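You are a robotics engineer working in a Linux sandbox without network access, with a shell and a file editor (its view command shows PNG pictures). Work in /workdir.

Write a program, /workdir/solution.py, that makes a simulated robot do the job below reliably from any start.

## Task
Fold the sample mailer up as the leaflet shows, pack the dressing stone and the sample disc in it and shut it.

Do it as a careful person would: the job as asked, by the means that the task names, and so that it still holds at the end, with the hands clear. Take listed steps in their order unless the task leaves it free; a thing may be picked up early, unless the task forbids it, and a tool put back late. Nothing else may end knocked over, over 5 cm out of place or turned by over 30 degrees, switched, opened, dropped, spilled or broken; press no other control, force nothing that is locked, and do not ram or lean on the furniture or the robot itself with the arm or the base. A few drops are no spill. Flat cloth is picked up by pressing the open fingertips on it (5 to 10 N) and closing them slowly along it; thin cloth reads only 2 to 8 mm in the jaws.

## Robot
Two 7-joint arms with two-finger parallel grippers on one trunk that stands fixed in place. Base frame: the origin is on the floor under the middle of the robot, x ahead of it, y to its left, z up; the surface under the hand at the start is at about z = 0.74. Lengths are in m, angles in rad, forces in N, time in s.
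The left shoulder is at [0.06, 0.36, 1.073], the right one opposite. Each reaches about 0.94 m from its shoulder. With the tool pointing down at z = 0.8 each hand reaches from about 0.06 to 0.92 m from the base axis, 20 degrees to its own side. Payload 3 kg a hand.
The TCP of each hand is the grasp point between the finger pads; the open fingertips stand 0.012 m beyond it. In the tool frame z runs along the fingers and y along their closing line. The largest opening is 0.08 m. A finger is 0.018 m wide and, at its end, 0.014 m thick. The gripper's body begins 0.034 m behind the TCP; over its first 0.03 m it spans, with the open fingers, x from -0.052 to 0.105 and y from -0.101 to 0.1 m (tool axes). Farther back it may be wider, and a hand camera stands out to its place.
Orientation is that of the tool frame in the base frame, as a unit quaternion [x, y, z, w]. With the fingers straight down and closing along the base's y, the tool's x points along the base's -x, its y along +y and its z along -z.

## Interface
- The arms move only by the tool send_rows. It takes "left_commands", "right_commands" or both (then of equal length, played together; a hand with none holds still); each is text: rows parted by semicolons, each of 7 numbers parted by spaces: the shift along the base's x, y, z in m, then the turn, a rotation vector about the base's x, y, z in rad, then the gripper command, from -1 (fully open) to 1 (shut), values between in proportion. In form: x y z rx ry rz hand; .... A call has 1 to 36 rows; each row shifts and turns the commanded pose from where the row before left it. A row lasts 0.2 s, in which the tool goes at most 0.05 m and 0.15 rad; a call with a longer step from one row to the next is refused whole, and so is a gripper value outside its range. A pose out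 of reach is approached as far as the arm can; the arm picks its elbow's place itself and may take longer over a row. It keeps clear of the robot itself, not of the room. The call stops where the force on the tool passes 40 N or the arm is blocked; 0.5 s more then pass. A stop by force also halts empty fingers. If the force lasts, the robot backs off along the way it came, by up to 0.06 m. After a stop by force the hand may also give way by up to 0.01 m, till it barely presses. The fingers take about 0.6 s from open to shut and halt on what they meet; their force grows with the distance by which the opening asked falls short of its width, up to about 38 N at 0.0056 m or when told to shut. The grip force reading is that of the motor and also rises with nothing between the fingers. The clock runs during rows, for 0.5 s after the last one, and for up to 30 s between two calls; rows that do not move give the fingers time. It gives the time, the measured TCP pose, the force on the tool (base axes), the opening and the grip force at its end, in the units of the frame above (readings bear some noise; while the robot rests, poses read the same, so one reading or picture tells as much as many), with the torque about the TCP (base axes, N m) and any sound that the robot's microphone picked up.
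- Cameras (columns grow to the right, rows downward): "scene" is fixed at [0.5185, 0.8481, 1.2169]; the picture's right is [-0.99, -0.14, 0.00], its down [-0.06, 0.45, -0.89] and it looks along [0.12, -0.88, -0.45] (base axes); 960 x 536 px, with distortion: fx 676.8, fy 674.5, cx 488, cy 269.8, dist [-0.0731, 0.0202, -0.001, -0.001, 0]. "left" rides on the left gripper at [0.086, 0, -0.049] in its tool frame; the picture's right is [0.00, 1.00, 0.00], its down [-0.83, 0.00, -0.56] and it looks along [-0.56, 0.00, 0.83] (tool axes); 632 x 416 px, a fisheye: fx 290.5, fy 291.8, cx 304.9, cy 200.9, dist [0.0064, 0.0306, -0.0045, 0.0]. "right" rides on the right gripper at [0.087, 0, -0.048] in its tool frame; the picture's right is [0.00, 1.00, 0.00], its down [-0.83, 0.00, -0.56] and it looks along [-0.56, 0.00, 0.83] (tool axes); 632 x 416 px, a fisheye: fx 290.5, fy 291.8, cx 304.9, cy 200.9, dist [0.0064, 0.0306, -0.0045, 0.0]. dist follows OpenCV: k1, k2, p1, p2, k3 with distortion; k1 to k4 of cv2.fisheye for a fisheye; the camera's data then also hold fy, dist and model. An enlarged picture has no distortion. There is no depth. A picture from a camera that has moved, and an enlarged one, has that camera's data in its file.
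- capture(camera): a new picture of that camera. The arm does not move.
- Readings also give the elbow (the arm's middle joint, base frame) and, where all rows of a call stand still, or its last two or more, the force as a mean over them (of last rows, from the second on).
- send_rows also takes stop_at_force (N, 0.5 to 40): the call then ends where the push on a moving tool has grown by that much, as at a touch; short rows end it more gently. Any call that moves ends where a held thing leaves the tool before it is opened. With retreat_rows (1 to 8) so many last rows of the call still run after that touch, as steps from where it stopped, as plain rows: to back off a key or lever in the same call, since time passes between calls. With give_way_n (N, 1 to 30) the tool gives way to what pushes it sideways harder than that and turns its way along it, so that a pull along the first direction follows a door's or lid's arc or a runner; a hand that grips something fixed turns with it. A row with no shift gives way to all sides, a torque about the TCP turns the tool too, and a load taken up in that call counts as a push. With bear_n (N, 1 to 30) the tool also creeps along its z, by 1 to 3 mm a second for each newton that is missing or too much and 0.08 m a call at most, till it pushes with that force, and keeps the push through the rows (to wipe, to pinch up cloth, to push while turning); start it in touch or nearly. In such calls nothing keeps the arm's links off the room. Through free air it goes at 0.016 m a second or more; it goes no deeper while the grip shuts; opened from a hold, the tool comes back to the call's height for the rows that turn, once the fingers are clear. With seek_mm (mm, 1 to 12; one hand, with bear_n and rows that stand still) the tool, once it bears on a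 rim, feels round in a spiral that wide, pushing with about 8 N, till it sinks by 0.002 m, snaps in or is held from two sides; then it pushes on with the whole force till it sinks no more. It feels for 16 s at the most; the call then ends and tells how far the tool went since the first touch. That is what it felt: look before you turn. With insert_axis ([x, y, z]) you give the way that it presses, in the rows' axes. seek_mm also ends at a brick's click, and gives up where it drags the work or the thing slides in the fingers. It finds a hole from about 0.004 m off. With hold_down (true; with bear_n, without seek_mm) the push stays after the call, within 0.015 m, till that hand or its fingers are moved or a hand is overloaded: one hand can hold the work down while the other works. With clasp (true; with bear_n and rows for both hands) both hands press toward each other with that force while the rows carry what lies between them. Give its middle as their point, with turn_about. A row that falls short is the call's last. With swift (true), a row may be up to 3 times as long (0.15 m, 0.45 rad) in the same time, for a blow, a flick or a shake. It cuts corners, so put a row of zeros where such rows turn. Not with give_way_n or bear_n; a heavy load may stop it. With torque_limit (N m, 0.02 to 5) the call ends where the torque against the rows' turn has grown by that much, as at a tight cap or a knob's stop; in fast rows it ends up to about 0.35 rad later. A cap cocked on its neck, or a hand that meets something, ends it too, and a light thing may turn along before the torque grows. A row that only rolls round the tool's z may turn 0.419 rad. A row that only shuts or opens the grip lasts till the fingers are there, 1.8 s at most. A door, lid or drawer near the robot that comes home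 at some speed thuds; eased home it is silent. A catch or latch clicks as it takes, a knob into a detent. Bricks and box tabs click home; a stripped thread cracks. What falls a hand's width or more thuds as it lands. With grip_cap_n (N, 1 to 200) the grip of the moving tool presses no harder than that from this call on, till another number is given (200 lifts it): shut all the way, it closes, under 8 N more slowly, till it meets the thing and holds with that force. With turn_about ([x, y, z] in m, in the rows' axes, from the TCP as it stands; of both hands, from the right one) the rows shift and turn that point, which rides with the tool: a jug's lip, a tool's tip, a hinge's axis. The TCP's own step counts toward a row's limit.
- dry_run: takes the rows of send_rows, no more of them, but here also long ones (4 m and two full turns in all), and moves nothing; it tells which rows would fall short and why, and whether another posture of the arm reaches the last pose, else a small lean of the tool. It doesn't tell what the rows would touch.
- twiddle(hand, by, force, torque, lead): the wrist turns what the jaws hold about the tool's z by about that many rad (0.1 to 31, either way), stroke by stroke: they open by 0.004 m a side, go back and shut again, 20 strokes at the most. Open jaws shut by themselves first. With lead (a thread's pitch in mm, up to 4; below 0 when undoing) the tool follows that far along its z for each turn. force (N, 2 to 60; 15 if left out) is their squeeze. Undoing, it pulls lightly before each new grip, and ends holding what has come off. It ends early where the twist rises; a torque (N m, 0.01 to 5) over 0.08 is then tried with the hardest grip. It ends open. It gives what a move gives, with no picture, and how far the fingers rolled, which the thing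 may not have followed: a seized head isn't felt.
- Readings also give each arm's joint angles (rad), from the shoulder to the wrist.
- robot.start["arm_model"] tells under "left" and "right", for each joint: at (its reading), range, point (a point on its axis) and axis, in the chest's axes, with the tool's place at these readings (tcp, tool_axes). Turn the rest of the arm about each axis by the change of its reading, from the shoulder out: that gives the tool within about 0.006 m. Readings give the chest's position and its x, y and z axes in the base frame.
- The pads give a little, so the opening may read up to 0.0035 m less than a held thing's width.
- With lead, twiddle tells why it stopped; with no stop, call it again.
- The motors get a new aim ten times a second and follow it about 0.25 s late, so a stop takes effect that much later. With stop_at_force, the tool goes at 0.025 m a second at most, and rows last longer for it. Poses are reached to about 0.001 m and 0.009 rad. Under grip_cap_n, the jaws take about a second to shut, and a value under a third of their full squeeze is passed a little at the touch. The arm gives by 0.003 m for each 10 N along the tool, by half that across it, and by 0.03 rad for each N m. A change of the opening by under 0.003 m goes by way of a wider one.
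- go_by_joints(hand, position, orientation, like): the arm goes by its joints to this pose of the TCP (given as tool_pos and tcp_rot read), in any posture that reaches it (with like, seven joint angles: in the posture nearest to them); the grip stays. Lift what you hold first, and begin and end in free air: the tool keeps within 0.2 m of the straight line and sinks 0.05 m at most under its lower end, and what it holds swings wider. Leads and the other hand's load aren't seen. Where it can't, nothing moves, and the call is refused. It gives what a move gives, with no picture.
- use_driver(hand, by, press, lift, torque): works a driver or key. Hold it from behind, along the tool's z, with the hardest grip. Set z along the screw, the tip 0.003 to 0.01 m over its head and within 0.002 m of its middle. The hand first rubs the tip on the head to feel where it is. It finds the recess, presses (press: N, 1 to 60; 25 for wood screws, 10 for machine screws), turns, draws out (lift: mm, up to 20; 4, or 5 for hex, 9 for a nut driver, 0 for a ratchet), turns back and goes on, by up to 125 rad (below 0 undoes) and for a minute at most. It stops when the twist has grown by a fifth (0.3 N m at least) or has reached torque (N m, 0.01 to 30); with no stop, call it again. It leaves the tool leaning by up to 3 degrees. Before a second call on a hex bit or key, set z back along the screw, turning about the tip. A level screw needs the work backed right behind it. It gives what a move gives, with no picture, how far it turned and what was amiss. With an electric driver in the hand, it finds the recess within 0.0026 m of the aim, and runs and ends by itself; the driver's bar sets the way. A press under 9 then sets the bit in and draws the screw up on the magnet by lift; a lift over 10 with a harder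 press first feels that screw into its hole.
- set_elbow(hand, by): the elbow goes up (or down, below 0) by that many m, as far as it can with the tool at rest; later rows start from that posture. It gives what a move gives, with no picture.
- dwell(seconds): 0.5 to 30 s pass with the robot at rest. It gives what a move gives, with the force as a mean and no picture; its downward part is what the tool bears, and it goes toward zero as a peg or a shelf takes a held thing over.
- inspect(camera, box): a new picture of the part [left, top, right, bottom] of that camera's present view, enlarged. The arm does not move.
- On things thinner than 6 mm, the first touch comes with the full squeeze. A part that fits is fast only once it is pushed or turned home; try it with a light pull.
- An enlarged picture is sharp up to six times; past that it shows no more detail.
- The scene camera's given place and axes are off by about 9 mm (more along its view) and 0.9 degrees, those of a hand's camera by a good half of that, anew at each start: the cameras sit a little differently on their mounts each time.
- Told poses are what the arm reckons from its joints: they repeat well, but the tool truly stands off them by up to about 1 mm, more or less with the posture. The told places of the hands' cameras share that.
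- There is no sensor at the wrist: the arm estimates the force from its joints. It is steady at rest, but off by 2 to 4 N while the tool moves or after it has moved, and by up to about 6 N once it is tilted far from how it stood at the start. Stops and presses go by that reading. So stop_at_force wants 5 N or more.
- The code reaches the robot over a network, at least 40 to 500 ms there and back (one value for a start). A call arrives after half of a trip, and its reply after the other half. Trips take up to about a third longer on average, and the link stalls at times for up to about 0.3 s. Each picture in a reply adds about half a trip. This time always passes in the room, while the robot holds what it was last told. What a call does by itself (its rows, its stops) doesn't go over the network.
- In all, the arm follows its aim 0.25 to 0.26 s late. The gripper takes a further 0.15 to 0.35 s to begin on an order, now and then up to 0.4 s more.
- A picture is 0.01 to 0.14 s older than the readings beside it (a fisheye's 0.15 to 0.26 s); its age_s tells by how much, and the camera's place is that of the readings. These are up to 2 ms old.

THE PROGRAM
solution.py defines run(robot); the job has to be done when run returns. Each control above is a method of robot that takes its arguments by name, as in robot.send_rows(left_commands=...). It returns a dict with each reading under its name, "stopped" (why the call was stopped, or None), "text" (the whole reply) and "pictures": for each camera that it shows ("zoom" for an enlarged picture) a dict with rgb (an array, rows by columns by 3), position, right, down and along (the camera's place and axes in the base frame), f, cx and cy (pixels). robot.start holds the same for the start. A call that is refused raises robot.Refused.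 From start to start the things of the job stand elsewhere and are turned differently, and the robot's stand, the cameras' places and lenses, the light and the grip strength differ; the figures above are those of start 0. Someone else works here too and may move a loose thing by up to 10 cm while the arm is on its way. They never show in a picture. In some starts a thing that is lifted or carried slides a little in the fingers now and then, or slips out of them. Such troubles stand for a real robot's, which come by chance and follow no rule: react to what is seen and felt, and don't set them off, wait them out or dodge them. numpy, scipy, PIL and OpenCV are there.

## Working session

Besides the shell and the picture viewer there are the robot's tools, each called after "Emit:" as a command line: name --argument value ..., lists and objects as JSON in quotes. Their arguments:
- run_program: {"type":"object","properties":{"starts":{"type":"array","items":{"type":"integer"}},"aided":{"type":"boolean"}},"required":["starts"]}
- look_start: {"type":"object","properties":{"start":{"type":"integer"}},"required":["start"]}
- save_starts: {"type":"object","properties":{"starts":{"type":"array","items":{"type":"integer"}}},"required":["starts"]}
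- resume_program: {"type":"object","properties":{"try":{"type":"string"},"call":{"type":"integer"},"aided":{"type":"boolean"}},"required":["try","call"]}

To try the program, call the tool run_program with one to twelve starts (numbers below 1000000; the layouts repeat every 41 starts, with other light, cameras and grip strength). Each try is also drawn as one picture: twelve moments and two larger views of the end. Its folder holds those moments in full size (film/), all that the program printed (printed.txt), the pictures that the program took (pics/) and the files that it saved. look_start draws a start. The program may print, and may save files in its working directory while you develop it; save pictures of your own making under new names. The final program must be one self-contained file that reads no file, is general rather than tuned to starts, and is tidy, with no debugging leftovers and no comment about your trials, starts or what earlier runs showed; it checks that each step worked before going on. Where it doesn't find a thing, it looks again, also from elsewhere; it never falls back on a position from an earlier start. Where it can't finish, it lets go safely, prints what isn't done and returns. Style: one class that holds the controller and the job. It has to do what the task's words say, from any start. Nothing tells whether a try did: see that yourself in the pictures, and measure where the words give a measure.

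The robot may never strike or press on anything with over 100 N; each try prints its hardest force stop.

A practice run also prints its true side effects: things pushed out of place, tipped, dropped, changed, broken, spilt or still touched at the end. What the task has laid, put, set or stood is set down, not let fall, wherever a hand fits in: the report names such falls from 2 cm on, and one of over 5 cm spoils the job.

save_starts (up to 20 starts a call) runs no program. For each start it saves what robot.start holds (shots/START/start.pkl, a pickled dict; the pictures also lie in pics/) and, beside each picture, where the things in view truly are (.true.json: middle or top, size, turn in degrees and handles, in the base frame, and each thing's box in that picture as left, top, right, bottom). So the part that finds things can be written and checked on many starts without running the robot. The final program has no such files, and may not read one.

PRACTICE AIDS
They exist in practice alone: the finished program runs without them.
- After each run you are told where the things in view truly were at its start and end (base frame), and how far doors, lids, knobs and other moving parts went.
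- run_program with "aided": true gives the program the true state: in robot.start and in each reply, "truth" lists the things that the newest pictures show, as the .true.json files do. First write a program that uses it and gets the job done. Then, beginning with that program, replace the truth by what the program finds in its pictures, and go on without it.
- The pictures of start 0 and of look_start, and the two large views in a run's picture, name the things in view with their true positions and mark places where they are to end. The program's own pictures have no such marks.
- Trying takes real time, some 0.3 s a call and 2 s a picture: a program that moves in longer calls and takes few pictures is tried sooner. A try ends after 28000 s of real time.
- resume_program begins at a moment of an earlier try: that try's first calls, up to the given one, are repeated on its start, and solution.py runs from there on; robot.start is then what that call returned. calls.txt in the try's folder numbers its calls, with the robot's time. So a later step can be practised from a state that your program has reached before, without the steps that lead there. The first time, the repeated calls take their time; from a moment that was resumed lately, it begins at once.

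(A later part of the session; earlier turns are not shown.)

```bash
cd /workdir && wc -l src/* && cat src/a_head.py src/b_motion.py
```

```text
  171 src/a_head.py
  216 src/a_sight.py
  226 src/b_motion.py
   85 src/c_look.py
  312 src/d_fold.py
   99 src/e_items.py
  108 src/f_shut.py
   66 src/g_run.py
 1283 total
"""Folds the sample mailer, packs the dressing stone and the sample disc, and shuts it.

Lengths are in mm and angles in degrees; heights count from the table.
The mailer frame has its origin under the middle of the floor panel, u along its long side
and v toward the lid. A hand pose is [x, y, z, heading, lean x, lean y, opening]: the TCP, the
side that the hand camera is on, and how far the wrist leans over toward x and y.
"""
import contextlib
import itertools
import re
from functools import partial

import cv2
import numpy as np
from scipy.optimize import least_squares
from scipy.spatial.transform import Rotation

RAD = np.pi / 180
X, Y, Z = np.eye(3)
TABLE = 740.0
HANDS = ("left", "right")
OUTWARD = {"left": 1, "right": -1}
OTHER = {"left": "right", "right": "left"}
SHOULDER = {"left": np.array((60, 360, 333)), "right": np.array((60, -360, 333))}
ARM_LENGTH = 705.0
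ITEM_HAND = {"stone": "right", "disc": "left"}
ITEM_HEIGHT = 17.0
OPEN = 80.0
TIP = 12.0
PAD = 13.5
PAD_CORNERS = np.array([(x, y, z) for x, z in ((-8, 7), (8, 7), (-9, 6), (9, 6), (-9, -11), (9, -11))
                        for y in (-PAD / 2, PAD / 2)])


class Setback(Exception):
    """A step of the job did not go as planned."""


def vec(*values):
    return np.array(values, float)


def cos(angle):
    return np.cos(angle * RAD)


def sin(angle):
    return np.sin(angle * RAD)


def wrap(angle, middle=0.0, span=360.0):
    return (angle - middle + span / 2) % span - span / 2 + middle


def turn(axis, angle):
    return cv2.Rodrigues(np.asarray(axis, float) * (angle * RAD))[0]


def tool_axes(heading, lean_x, lean_y):
    upright = vec((cos(heading), sin(heading), 0), (sin(heading), -cos(heading), 0), (0, 0, -1))
    return turn((-lean_y, lean_x, 0), 1) @ upright


def tool_angles(axes):
    up = -axes[:, 2]
    side = np.hypot(up[0], up[1]) + 1e-12
    lean_x, lean_y = up[:2] / side * np.arctan2(side, up[2]) / RAD
    camera = turn((lean_y, -lean_x, 0), 1) @ axes[:, 0]
    return np.arctan2(camera[1], camera[0]) / RAD, lean_x, lean_y


def blend(table, key):
    """The row of a table that lies at this value of its first column, without that column."""
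    table = np.array(table, float)
    return np.array([np.interp(key, table[:, 0], column) for column in table.T[1:]])


def steps(first, last, size):
    return np.linspace(first, last, int(np.ceil(abs(last - first) / size)) + 1)


def raised(pose, height):
    return pose + vec(0, 0, height, 0, 0, 0, 0)


def within_reach(hand, pose):
    """The pose, drawn in toward the hand's shoulder if the arm is too short for it."""
    up = -tool_axes(*pose[3:6])[:, 2]
    flange = pose[:3] + 207 * up - SHOULDER[hand]
    across = flange - up * (flange @ up)
    *wrist, height = flange - 88 * across / np.linalg.norm(across)
    excess = max(1 - np.sqrt(ARM_LENGTH ** 2 - height ** 2) / np.linalg.norm(wrist), 0)
    return pose - excess * vec(*wrist, 0, 0, 0, 0, 0)


def span(panel, first, last):
    """The states that a panel may be in."""
    return [{panel: angle} for angle in steps(first, last, 4)]


def cut_panels():
    """name -> (parent, a point of the crease, the crease's axis, outline) of the flat blank."""
    panels = {}

    def add(name, parent, crease, outward, outline):
        corners = cv2.convexHull(np.float32(outline))[:, 0]
        rim = np.vstack([np.linspace(a, b, int(np.linalg.norm(b - a) / 6) + 1, endpoint=False)
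                         for a, b in zip(corners, np.roll(corners, -1, 0))])
        panels[name] = (parent, vec(*crease, 1.5), np.cross(vec(*outward, 0), Z), np.c_[rim, np.full(len(rim), 1.5)])

    def both(half):
        return half + [(-u, v) for u, v in half]

    add("floor", None, (0, 54), (0, -1), both([(93.3, -54), (93.3, 54)]))
    add("front", "floor", (0, -54), (0, -1), both([(90, -114.4), (90, -54)]))
    add("back", "floor", (0, 54), (0, 1), both([(90, 54), (90, 115)]))
    add("lid", "back", (0, 115), (0, 1), both([(82, 115), (82, 219.6)]))
    add("tuck", "lid", (0, 219.6), (0, 1),
        both([(79.5, 219.6), (79.5, 254), (77, 264), (69.5, 271.5), (59.5, 274)]))
    ear = ((0, 2.5), (49.3, 6.5), (49.3, 43), (24, 57), (0, 58.5))
    wing = ((0, 3.5), (9, 4.5), (19, 9), (28, 16), (38, 26), (46, 36), (53, 47), (53, 82), (3, 99), (0, 99))
    for side, s in (("right ", 1), ("left ", -1)):
        for wall, f in (("front", -1), ("back", 1)):
            add(side + wall + " ear", wall, (s * 90, f * 84.5), (s, 0),
                [(s * (90 + out), f * (54 + up)) for out, up in ear])
        for name, parent, rim in (("outer", "floor", ((93.3, 55), (154.3, 55))),
                                  ("top", side + "outer", ((154.3, 51), (161.1, 51))),
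                                  ("inner", side + "top", ((161.1, 51), (219.3, 48)))):
            add(side + name, parent, (s * rim[0][0], 0), (s, 0),
                [(s * u, f * v) for u, v in rim for f in (1, -1)])
        add(side + "wing", "lid", (s * 82, 166.3), (s, 0), [(s * (82 + out), 115 + up) for out, up in wing])
    return panels


PANELS = cut_panels()
RIM_ENDS = np.cumsum([len(panel[3]) for panel in PANELS.values()])
RIM_OF = dict(zip(PANELS, np.split(np.arange(RIM_ENDS[-1]), RIM_ENDS[:-1])))
RIM_NEXT = np.concatenate([np.roll(indices, -1) for indices in RIM_OF.values()])
BACK = span("back", 30, 98)
LID_OPEN = [{"lid": angle, "tuck": bend} for angle in range(-80, 65, 8) for bend in (0, 30, 52, 64)]
LID_AJAR = [{"lid": 90 - gape, "tuck": 90 + gape / 3} for gape in range(0, 28, 2)]
TIPPED = [{"floor": tilt, "back": angle} for angle in range(0, 100, 3) for tilt in (0, angle) if tilt < 55]


def fold(angles):
    """name -> (rotation, shift) that takes a panel from the flat blank to its folded place."""
    placed = {None: (np.eye(3), np.zeros(3))}
    for name, (parent, crease, axis, _) in PANELS.items():
        rotation, shift = placed[parent]
        bend = turn(axis, angles.get(name, 0.0))
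        placed[name] = (rotation @ bend, shift + rotation @ (crease - bend @ crease))
    del placed[None]
    return placed


def rims(mailer):
    """Points round all panels, and the panels' normals there, in the base frame."""
    placed, to_base = fold(mailer), turn(Z, mailer["yaw"])
    points = np.vstack([PANELS[name][3] @ rotation.T + shift for name, (rotation, shift) in placed.items()])
    normals = np.repeat([rotation[:, 2] for rotation, _ in placed.values()], np.diff(RIM_ENDS, prepend=0), 0)
    return points @ to_base.T + (mailer["x"], mailer["y"], 0), normals @ to_base.T


def in_corner(corner, stage, slack, height):
    """The pose with the shut fingertips in an inner corner of the flat blank, when that lies at (x, y, yaw)."""
    (u, v, way_u, way_v), (x, y, yaw) = corner, stage
    stand_off = vec(7 * abs(cos(yaw)) + PAD * abs(sin(yaw)), 7 * abs(sin(yaw)) + PAD * abs(cos(yaw))) + slack
    spot = turn(Z, yaw) @ (u + way_u * stand_off[0], v + way_v * stand_off[1], height + TIP)
    return vec(*(spot + (x, y, 0)), 180, 0, 0, 0)


class MailerJob:
    """The controller of both arms and the job that they do."""

    def __init__(self, robot):
        self.robot = robot
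        self.reading = robot.start
        self.aim = {hand: self.measured(hand) for hand in HANDS}
        self.clicks = 0
        self.latched = set()
        self.mounts = {hand: np.zeros(6) for hand in HANDS}
        self.table_warmth = {}
        self.mailer = dict.fromkeys((*PANELS, "x", "y", "yaw"), 0.0)
        self.items = {}
        self.room = None
        self.bench = None
        self.side = 1
        self.holds = {}
        self.carried = None

    # ------------------------------------------------------------------ moving

    def note(self, reading):
        self.reading = reading
        self.clicks += reading["text"].count("click")

    def measured(self, hand):
        heading, lean_x, lean_y = tool_angles(Rotation.from_quat(self.reading[hand + "_tcp_rot"]).as_matrix())
        place = 1000 * np.array(self.reading[hand + "_tool_pos"]) - TABLE * Z
        return vec(*place, wrap(heading, 90 * OUTWARD[hand]), lean_x, lean_y, 1000 * self.reading[hand + "_width"])

    def give(self, hand):
        """How far something keeps the hand from its aim."""
        return (self.measured(hand) - self.aim[hand])[:3]

    def rows_through(self, hand, poses, step):
        """One pose for each row on the way through these poses, at most step apart."""
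        rows, last = [], self.aim[hand]
        for pose in np.array(poses, float).reshape(-1, 7):
            pose[3] = wrap(pose[3], 90 * OUTWARD[hand])
            change = pose - last
            swing = np.hypot(1.1 * change[3], 1.3 * np.hypot(*change[4:6]))
            count = max(1, int(np.ceil(max(np.linalg.norm(change[:3]) / step, swing / 7.5) - 1e-6)))
            rows += [np.r_[row[:6], pose[6]] for row in np.linspace(last, pose, count + 1)[1:]]
            last = pose
        return rows

    def send(self, rows):
        """Plays rows of poses in one call. Tells what went wrong, if anything."""
        commands, aim = {}, dict(self.aim)
        for hand, poses in rows.items():
            lines = []
            for pose in poses:
                last, shift = aim[hand], np.round((pose - aim[hand])[:3], 1)
                swing = Rotation.from_matrix(tool_axes(*pose[3:6]) @ tool_axes(*last[3:6]).T).as_rotvec()
                lines.append(" ".join("%.6f" % n for n in (*shift / 1000, *swing, max(1 - 2 * pose[6] / OPEN, -1))))
                aim[hand] = np.r_[last[:3] + shift, pose[3:]]
            commands[hand + "_commands"] = "; ".join(lines)
        try:
            self.note(self.robot.send_rows(**commands))
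        except self.robot.Refused as refusal:
            return f"a move was refused: {refusal}"
        trouble, text = self.reading["stopped"], self.reading["text"]
        for hand in HANDS:
            miss = np.abs(self.measured(hand) - aim[hand])[:6].max()
            if self.reading["stopped"] or hand + " hand out of reach" in text or "out of reach" in text and miss > 12:
                if miss > 6:
                    trouble = trouble or "a pose was out of reach"
                aim[hand] = np.r_[self.measured(hand)[:6], aim[hand][6]]
        self.aim = aim
        return trouble

    def move(self, paths, step=45.0, jolts=2):
        """Takes each hand through its poses, both at once. A jolt to a hand that keeps its hold does not end it."""
        rows = {hand: self.rows_through(hand, poses, step) for hand, poses in paths.items()}
        count, holding = max(map(len, rows.values())), {hand: self.aim[hand] for hand in self.holds}
        rows = {hand: poses + poses[-1:] * (count - len(poses)) for hand, poses in rows.items()}
        for first in range(0, count, 36):
            trouble = self.send({hand: poses[first:first + 36] for hand, poses in rows.items()})
            if not trouble:
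                continue
            jolt = re.search(r"row (\d+) \((\w+) hand\): the force", trouble)
            if not (jolts and jolt and jolt[2] in holding):
                raise Setback(trouble)
            rest = {hand: poses[first + int(jolt[1]) - 1:] for hand, poses in rows.items()}
            hold = rest[jolt[2]][0] if jolt[2] in rest else holding[jolt[2]]
            if np.abs(hold - self.aim[jolt[2]])[:2].max() > 6:
                raise Setback(trouble)
            self.move({jolt[2]: raised(hold, 1.5)}, 1.2, 0)
            return self.move(rest, step, jolts - 1)

    @contextlib.contextmanager
    def stops_allowed_near(self, poses, distance):
        """For moves that are meant to touch: a stop is no setback if it leaves the hands this close to these poses."""
        try:
            yield
        except Setback:
            if any(np.abs(self.aim[hand] - pose)[:3].max() > distance for hand, pose in poses.items()):
                raise

    def fly(self, poses, height=None):
        """Takes hands up, by default well above the mailer, across, and down to their poses."""
        height = height or 70 + rims(self.mailer)[0][:, 2].max()
        paths = {}
        for hand, pose in poses.items():
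            up, over = (within_reach(hand, raised(end, max(height - end[2], 0))) for end in (self.aim[hand], pose))
            paths[hand] = [up] * int(up[2] > self.aim[hand][2]) + [over] * int(over[2] > pose[2]) + [pose]
        self.move(paths)

    def rest(self, *hands):
        self.fly({hand: vec(500, 330 * OUTWARD[hand], 300, 135 * OUTWARD[hand], 0, 0, OPEN) for hand in hands})

    def unwind(self):
        """Gives a free arm its plain posture back when its upper arm has wound round toward its joints' ends."""
        for hand in HANDS:
            if hand not in self.holds and abs(self.reading[hand + "_joint angles"][2]) > 0.8:
                self.rest(hand)
                with contextlib.suppress(self.robot.Refused):
                    self.note(self.robot.go_by_joints(
                        hand=hand, position=self.reading[hand + "_tool_pos"],
                        orientation=self.reading[hand + "_tcp_rot"],
                        like=[0, 0, 0, 2.3, 0, 0.9, self.reading[hand + "_joint angles"][6]]))
                    self.aim[hand] = np.r_[self.measured(hand)[:6], OPEN]

    def shifted(self, hand, by=(0, 0, 0), back=0.0, width=None):
        """The hand's pose, shifted in the base frame and drawn back along its fingers."""
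        pose = self.aim[hand].copy()
        pose[:3] += vec(*by) - back * tool_axes(*pose[3:6])[:, 2]
        pose[6] = pose[6] if width is None else width
        return within_reach(hand, pose) if back else pose

    def grip(self, hand, width):
        self.move({hand: self.shifted(hand, width=width)})
        return self.measured(hand)[6]

    def pinch(self, hand):
        if not 1.2 < self.grip(hand, 0) < 6:
            raise Setback("the fingers missed the card")

    def let_go(self, hand):
        self.grip(hand, 40)
        self.move({hand: self.shifted(hand, (0, 0, 15), back=50)}, step=25)

    def wait(self, seconds):
        self.note(self.robot.dwell(seconds=seconds))

    def in_base(self, point):
        """A point of the mailer frame, in the base frame."""
        return vec(self.mailer["x"], self.mailer["y"], 0) + turn(Z, self.mailer["yaw"]) @ point

    def in_mailer(self, place):
        return (place[:2] - self.in_base((0, 0, 0))[:2]) @ turn(Z, self.mailer["yaw"])[:2, :2]

    def at(self, point, tool, width, spot=(0, 0, TIP)):
        """The pose that puts a spot of the tool on a point of the mailer frame.

        Everything is given as for work on the mailer's right side, and is mirrored when self.side is -1.
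        """
        place = (vec(*point) - tool_axes(*tool) @ vec(*spot)) * (self.side, 1, 1)
        heading = tool[0] if self.side > 0 else 180 - tool[0]
        lean = turn(Z, self.mailer["yaw"]) @ (self.side * tool[1], tool[2], 0)
        return vec(*self.in_base(place), heading + self.mailer["yaw"], *lean[:2], width)

    def against(self, point, normal, tool, finger, width=OPEN):
        """The pose that lays one finger's pad against a face, over this point of it."""
        reach = (PAD_CORNERS @ tool_axes(*tool).T @ -vec(*normal)).max()
        return self.at(vec(*point) + reach * vec(*normal), tool, width, (0, finger * (width + PAD) / 2, TIP - 7))

    def behind(self, panel, flat, angles, tool):
        """The pose that lays the outer pad against the outside of a panel, at a point of the flat blank."""
        rotation, shift = fold(angles)[panel]
        return self.against(rotation @ vec(*flat, 0) + shift, -rotation[:, 2], tool, -1)

    def reach_in(self, hand, pose, height=None, back=55.0):
        """Flies to behind a pose and goes the last stretch slowly, along the fingers."""
        self.fly({hand: within_reach(hand, pose - back * np.r_[tool_axes(*pose[3:6])[:, 2], 0, 0, 0, 0])}, height)
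        self.move({hand: pose}, step=10)

    def land(self, poses, height=None, slant=(0, 0, 0)):
        """Lowers hands gently on to poses that lie a little under what they meet."""
        way = [np.r_[h * Z + max(h - 6.5, 0) * vec(*slant), 0, 0, 0, 0]
               for h in (70, 58, 46, 34, 23, 14, 9, 6.5, 5, 3.7, 2.4, 1.2, 0)]
        self.fly({hand: pose + way[0] for hand, pose in poses.items()}, height)
        with self.stops_allowed_near(poses, 5):
            self.move({hand: pose + way[1:] for hand, pose in poses.items()})
        if self.reading["stopped"]:
            self.move(poses, step=0.8)

    def bear_down(self, hand, sag=6.5):
        """Presses a landed hand down until its arm gives by this much."""
        self.move({hand: raised(self.aim[hand], np.clip(self.give(hand)[2] - sag, -6.5, 5))}, step=1.2)

    def feel(self, hand, poses):
        """Goes slowly along poses in a line till something resists, and tells how far before the first that was."""
        way_back = (poses[0] - poses[-1])[:3] / np.linalg.norm((poses[0] - poses[-1])[:3])
        for pose in poses:
            self.move({hand: pose}, step=1.5)
            if self.give(hand) @ way_back > 1.4:
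                return (self.measured(hand) - poses[0])[:3] @ way_back
        raise Setback("the finger did not meet the card's edge")

    def release(self, *hands):
        """Takes these hands off the mailer, if they hold it."""
        for hand in hands:
            place = self.holds.pop(hand, None)
            if place:
                self.move({hand: self.shifted(hand, self.give(hand))}, step=3)
            if place == "front":
                self.let_go(hand)
            elif place:
                self.move({hand: self.shifted(hand, (0, 0, 15), back=50)}, step=15)

    def withdraw(self):
        """Sets down what is carried, lets go of the mailer and backs both hands away from it."""
        self.holds = {}
        with contextlib.suppress(Setback):
            if self.carried:
                self.set_down(self.items[self.carried])
        for hand in sorted(HANDS, key=lambda hand: self.give(hand)[2]):
            with contextlib.suppress(Setback):
                self.move({hand: self.shifted(hand, self.give(hand))}, step=3)
                width = self.measured(hand)[6]
                if 1.2 < width < 20:
                    self.grip(hand, width + 24)
                if self.aim[hand][2] < 260:
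                    self.move({hand: self.shifted(hand, (0, 0, 20), back=50)}, step=12)
```

```bash
cd /workdir && cat src/a_sight.py
```

```text
def project(view, points, mount=None):
    """The pixels at which points appear. The mount is how far the camera sits off its told place."""
    mount = view["mount"] if mount is None else mount
    x, y, z = np.moveaxis(((points - view["place"]) @ view["axes"] - mount[:3]) @ turn(mount[3:], 1), -1, 0)
    side = np.hypot(x, y) + 1e-9
    angle = np.minimum(np.arctan2(side, z), 1.9)
    scale = angle * np.polyval([*view["dist"][::-1], 1], angle ** 2) / side
    return np.stack([view["f"] * x * scale + view["cx"], view["fy"] * y * scale + view["cy"]], -1)


def sample(image, pixels):
    return cv2.remap(image, np.float32(pixels), None, cv2.INTER_LINEAR)


def shades(rgb):
    """Lightness, warmth (red over blue) and greenness, all as logarithms."""
    red, green, blue = np.moveaxis(np.log(np.float32(rgb) + 10), -1, 0)
    return np.dstack([(red + green + blue) / 3, red - blue, green - (red + blue) / 2])


def level_grid(low, high, size, height):
    x, y = np.meshgrid(np.arange(low[0], high[0], size), np.arange(low[1], high[1], size), indexing="ij")
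    return np.dstack([x, y, np.full(x.shape, height)])


CELL = 5
MAP = level_grid((200, -750), (1050, 750), CELL, 0)
FINGER_ROW = 265


def covered(view, points):
    """The pixels that the mailer covers."""
    mask = np.zeros(view["card"].shape, np.uint8)
    for panel in np.split(np.int32(project(view, points) * 8), RIM_ENDS[:-1]):
        cv2.fillPoly(mask, [panel], 1, shift=3)
    return mask


def overlap(views, mailer):
    """Grows with the card, and falls with the table, that is seen where this mailer would be."""
    points = rims(mailer)[0]
    return sum(view["card"][covered(view, points).view(bool)].sum() for view in views)


def climb(views, mailer, strides, rounds=3):
    """Changes the named measures of the mailer, in ever shorter strides, while its overlap grows."""
    best = overlap(views, mailer)
    for scale in 0.5 ** np.arange(rounds):
        before = -np.inf
        while best > before:
            before = best
            for name, sign in itertools.product(strides, (1, -1)):
                other = {**mailer, name: mailer[name] + sign * scale * strides[name]}
                score = overlap(views, other)
                if score > best + 10:
                    mailer, best = other, score
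    return mailer


def find_edges(view, mailer, reach):
    """Pairs points of the mailer's silhouette with the nearest border between card and table."""
    points, normals = rims(mailer)
    pixels, mask = project(view, points), covered(view, points) * np.float32(1)
    across = (pixels[RIM_NEXT] - pixels) @ ((0, 1), (-1, 0))
    across /= np.linalg.norm(across, axis=1, keepdims=True) + 1e-9
    thickness = np.abs(((project(view, points + 1.5 * normals) - pixels) * across).sum(1))
    index, outward = np.tile(np.arange(len(points)), 2), np.r_[across, -across]
    middle = (pixels + pixels[RIM_NEXT])[index] / 2

    def along(image, offsets):
        return sample(image, middle[:, None] + (thickness[index, None] + offsets)[..., None] * outward[:, None])

    offsets = np.arange(-reach, reach + 0.1, 0.25)
    drop = along(view["tint"], offsets - 1) - along(view["tint"], offsets + 1)
    border = (along(view["card"], offsets - 2.5) > 0.5) & (along(view["card"], offsets + 3.5) < -0.6)
    best = np.argmax(drop * border * (1 - 0.4 * (offsets / reach) ** 2), 1)
    free = along(mask, vec(2.5, 4, 6)).max(1) < 0.5
    good = free & border[np.arange(len(best)), best] & (np.abs(offsets[best]) < reach)
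    return index[good], outward[good], ((middle * outward).sum(1) + offsets[best])[good]


def refine(views, mailer, doubts, mounts=(), reaches=(8, 4)):
    """Fits the named measures of the mailer, and any camera mounts given, to the edges in the pictures.

    Returns the mailer, and for each picture the number of edge points that agree with it.
    """
    names, prior = list(doubts), vec(*(mailer[name] for name in doubts), *np.zeros(6 * len(mounts)))
    spread = vec(*doubts.values(), *(6, 6, 6, 0.7, 0.7, 0.7) * len(mounts))

    def misses(values):
        points = rims({**mailer, **dict(zip(names, values))})[0]
        points = (points + points[RIM_NEXT]) / 2
        moved = {id(mount): part for mount, part in zip(mounts, values[len(names):].reshape(-1, 6))}
        return [(project(view, points[index], moved.get(id(view["mount"]))) * outward).sum(1) - found
                for view, (index, outward, found) in zip(views, edges)]

    values = prior
    for reach in reaches:
        edges = [find_edges(view, mailer, reach) for view in views]
        values = least_squares(lambda v: np.concatenate([*misses(v), (v - prior) / spread]), values,
                               loss="cauchy", f_scale=reach / 5, x_scale=spread, max_nfev=12).x
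        mailer = {**mailer, **dict(zip(names, values))}
        for mount, part in zip(mounts, values[len(names):].reshape(-1, 6)):
            mount[:] = part
    return mailer, [int((np.abs(miss) < 1.5).sum()) for miss in misses(values)]


def item_traits(lightness, greenness, greyness, size):
    """What tells the items from table and card, with broad shadows taken out."""
    detail = lightness - cv2.GaussianBlur(lightness, (0, 0), 14 / size)
    return np.float32(np.dstack([1.3 * detail, 6 * greenness, 0.7 * greyness]))


def item_pattern(name, yaw, size):
    """The traits of an item seen from above, and the part of that pattern that counts."""
    half = {"stone": 62, "disc": 40}[name]
    grid = level_grid((-half, -half), (half + 1, half + 1), size, 0) @ turn(Z, yaw)
    along, across, _ = np.abs(np.moveaxis(grid, -1, 0))
    if name == "stone":
        body, label = [np.clip(np.minimum(length - along, 16 - across) / size + 0.5, 0, 1) for length in (50, 22)]
        traits, mask = (0.8 * label + 0.1 * body, (body - label) / 7, body), (along < 59) & (across < 25)
    else:
        radius = np.hypot(along, across)
        body, ring = np.float32(radius < 28), np.float32((radius > 5.5) & (radius < 11.5))
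        traits, mask = (1.1 * ring - 0.8 * body, ring / 5, body - ring), radius < 27
    return item_traits(*(cv2.GaussianBlur(trait, (0, 0), 2 / size) for trait in traits), size), np.uint8(mask)


def match_item(view, name, low, high, size, height, yaws):
    """How well, where and at what yaw an item fits best in this part of a level plane."""
    grid = level_grid(low, high, size, height)
    rgb = cv2.GaussianBlur(sample(np.float32(view["rgb"]), project(view, grid)), (0, 0), 2 / size)
    lightness, warmth, greenness = np.moveaxis(shades(rgb) - (0, view["table"], 0), -1, 0)
    image = item_traits(lightness, greenness - 0.22 * np.maximum(warmth - 0.4, 0),
                        np.interp(warmth, (0.12, 0.3, 0.55, 0.75), (0, 1, 1, 0)), size)
    image += np.random.default_rng(0).normal(0, 0.05, image.shape).astype(np.float32)
    found = []
    for yaw in yaws:
        pattern, mask = item_pattern(name, yaw, size)
        _, score, _, (column, row) = cv2.minMaxLoc(cv2.matchTemplate(image, pattern, cv2.TM_CCOEFF_NORMED, mask=mask))
        found.append((score, *grid[row + len(pattern) // 2, column + len(pattern) // 2, :2], yaw))
    return max(found)


def read_picture(picture, mount, table=None):
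    """Adds the camera's pose to a picture, and for each pixel whether it shows card (1) or table (-1)."""
    view = dict(picture, mount=mount, place=1000 * vec(*picture["position"]) - TABLE * Z,
                axes=vec(picture["right"], picture["down"], picture["along"]).T)
    rgb = cv2.GaussianBlur(np.float32(picture["rgb"]), (0, 0), 0.8)
    lightness, warmth, _ = np.moveaxis(shades(rgb), -1, 0)
    view["table"] = np.percentile(warmth, 18) if table is None else table
    view["card"] = np.float32(np.interp(warmth - view["table"], (0.22, 0.36, 0.55, 0.7), (-1, -0.2, -0.2, 1))
                              * np.clip(2 * (lightness - 2.6), 0, 1))
    view["light"] = np.ascontiguousarray(lightness)
    view["tint"] = rgb[..., 0] - rgb[..., 2] * np.float32(np.exp(view["table"] + 0.1))
    return view


def misfit(views, mailer):
    """The share of this mailer's silhouette in which the pictures show the table."""
    inside = np.concatenate([view["card"][covered(view, rims(mailer)[0]).view(bool)] for view in views])
    return ((inside < -0.6).sum() + 200) / ((np.abs(inside) > 0.6).sum() + 200)


def fit_mailer(views, mailer, choices):
    """The state of the mailer that suits the pictures best, near the given one.

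    Each choice lists the states that some panels may be in, or names a small panel that may be at any angle.
    """
    listed = [choice for choice in choices if isinstance(choice, list)]
    for stride in (8, 2):
        for states in listed:
            mailer = max(({**mailer, **state} for state in states), key=lambda state: overlap(views, state))
        mailer = climb(views, mailer, {"x": stride, "y": stride, "yaw": stride / 2}, 2)
    panels = {"front", "back", "lid", "tuck", *(name for states in listed for name in states[0])}
    mailer = refine(views, mailer, {"x": 5, "y": 5, "yaw": 2, **dict.fromkeys(sorted(panels), 1.5)})[0]
    for panel in (choice for choice in choices if isinstance(choice, str)):
        mailer[panel] = max(range(-20, 125, 3), key=lambda angle: rim_contrast(views, {**mailer, panel: angle}, panel))
    return mailer


def rim_contrast(views, mailer, panel):
    """How plainly the pictures show edges round a panel, even against other card."""
    points, total = rims(mailer)[0][RIM_OF[panel]], 0
    for view in views:
        pixels = project(view, points)
        along = np.roll(pixels, -1, 0) - pixels
        across = along @ ((0, 1), (-1, 0)) / (np.linalg.norm(along, axis=1, keepdims=True) + 1e-9)
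        profile = sum(sample(view["light"], (pixels + part * along)[:, None] + np.arange(-2, 3)[:, None] * across[:, None])
                      for part in (0.1, 0.37, 0.63, 0.9)) / 4
        total += np.tanh(np.ptp(profile, axis=1) / 0.15).mean()
    return total / len(views)


def find_mailer(views, mailer):
    """Searches the whole table for a mailer that is folded like the given one."""
    card = sum(sample(view["card"], project(view, MAP)) for view in views)
    middle = MAP[np.unravel_index(cv2.GaussianBlur(card, (0, 0), 14).argmax(), card.shape)]
    guesses = []
    for yaw in range(0, 360, 30):
        x, y, _ = middle - rims({**mailer, "x": 0, "y": 0, "yaw": yaw})[0].mean(0)
        guesses.append(climb(views, {**mailer, "x": x, "y": y, "yaw": yaw}, {"x": 20, "y": 20, "yaw": 8}, 1))
    return climb(views, max(guesses, key=lambda guess: overlap(views, guess)), {"x": 8, "y": 8, "yaw": 4})


def table_room(views, mailer):
    """For each cell of the map, how far it is from the table's edge and from things that stand on the table."""
    bare = np.uint8(sum(sample(view["card"][:FINGER_ROW], project(view, MAP)) < -0.6 for view in views) > 0)
    bare = cv2.morphologyEx(cv2.medianBlur(bare, 5), cv2.MORPH_OPEN, np.ones((9, 9)))
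    table = cv2.fillConvexPoly(np.zeros_like(bare), cv2.convexHull(cv2.findNonZero(bare)), 1)
    for panel in np.split(np.int32((rims(mailer)[0] - MAP[0, 0])[:, 1::-1] / CELL), RIM_ENDS[:-1]):
        cv2.fillPoly(bare, [panel], 1)
    bare = table * cv2.morphologyEx(bare, cv2.MORPH_CLOSE, np.ones((19, 19)))
    return CELL * cv2.distanceTransform(np.pad(bare, 1), cv2.DIST_L2, 5)[1:-1, 1:-1]
```

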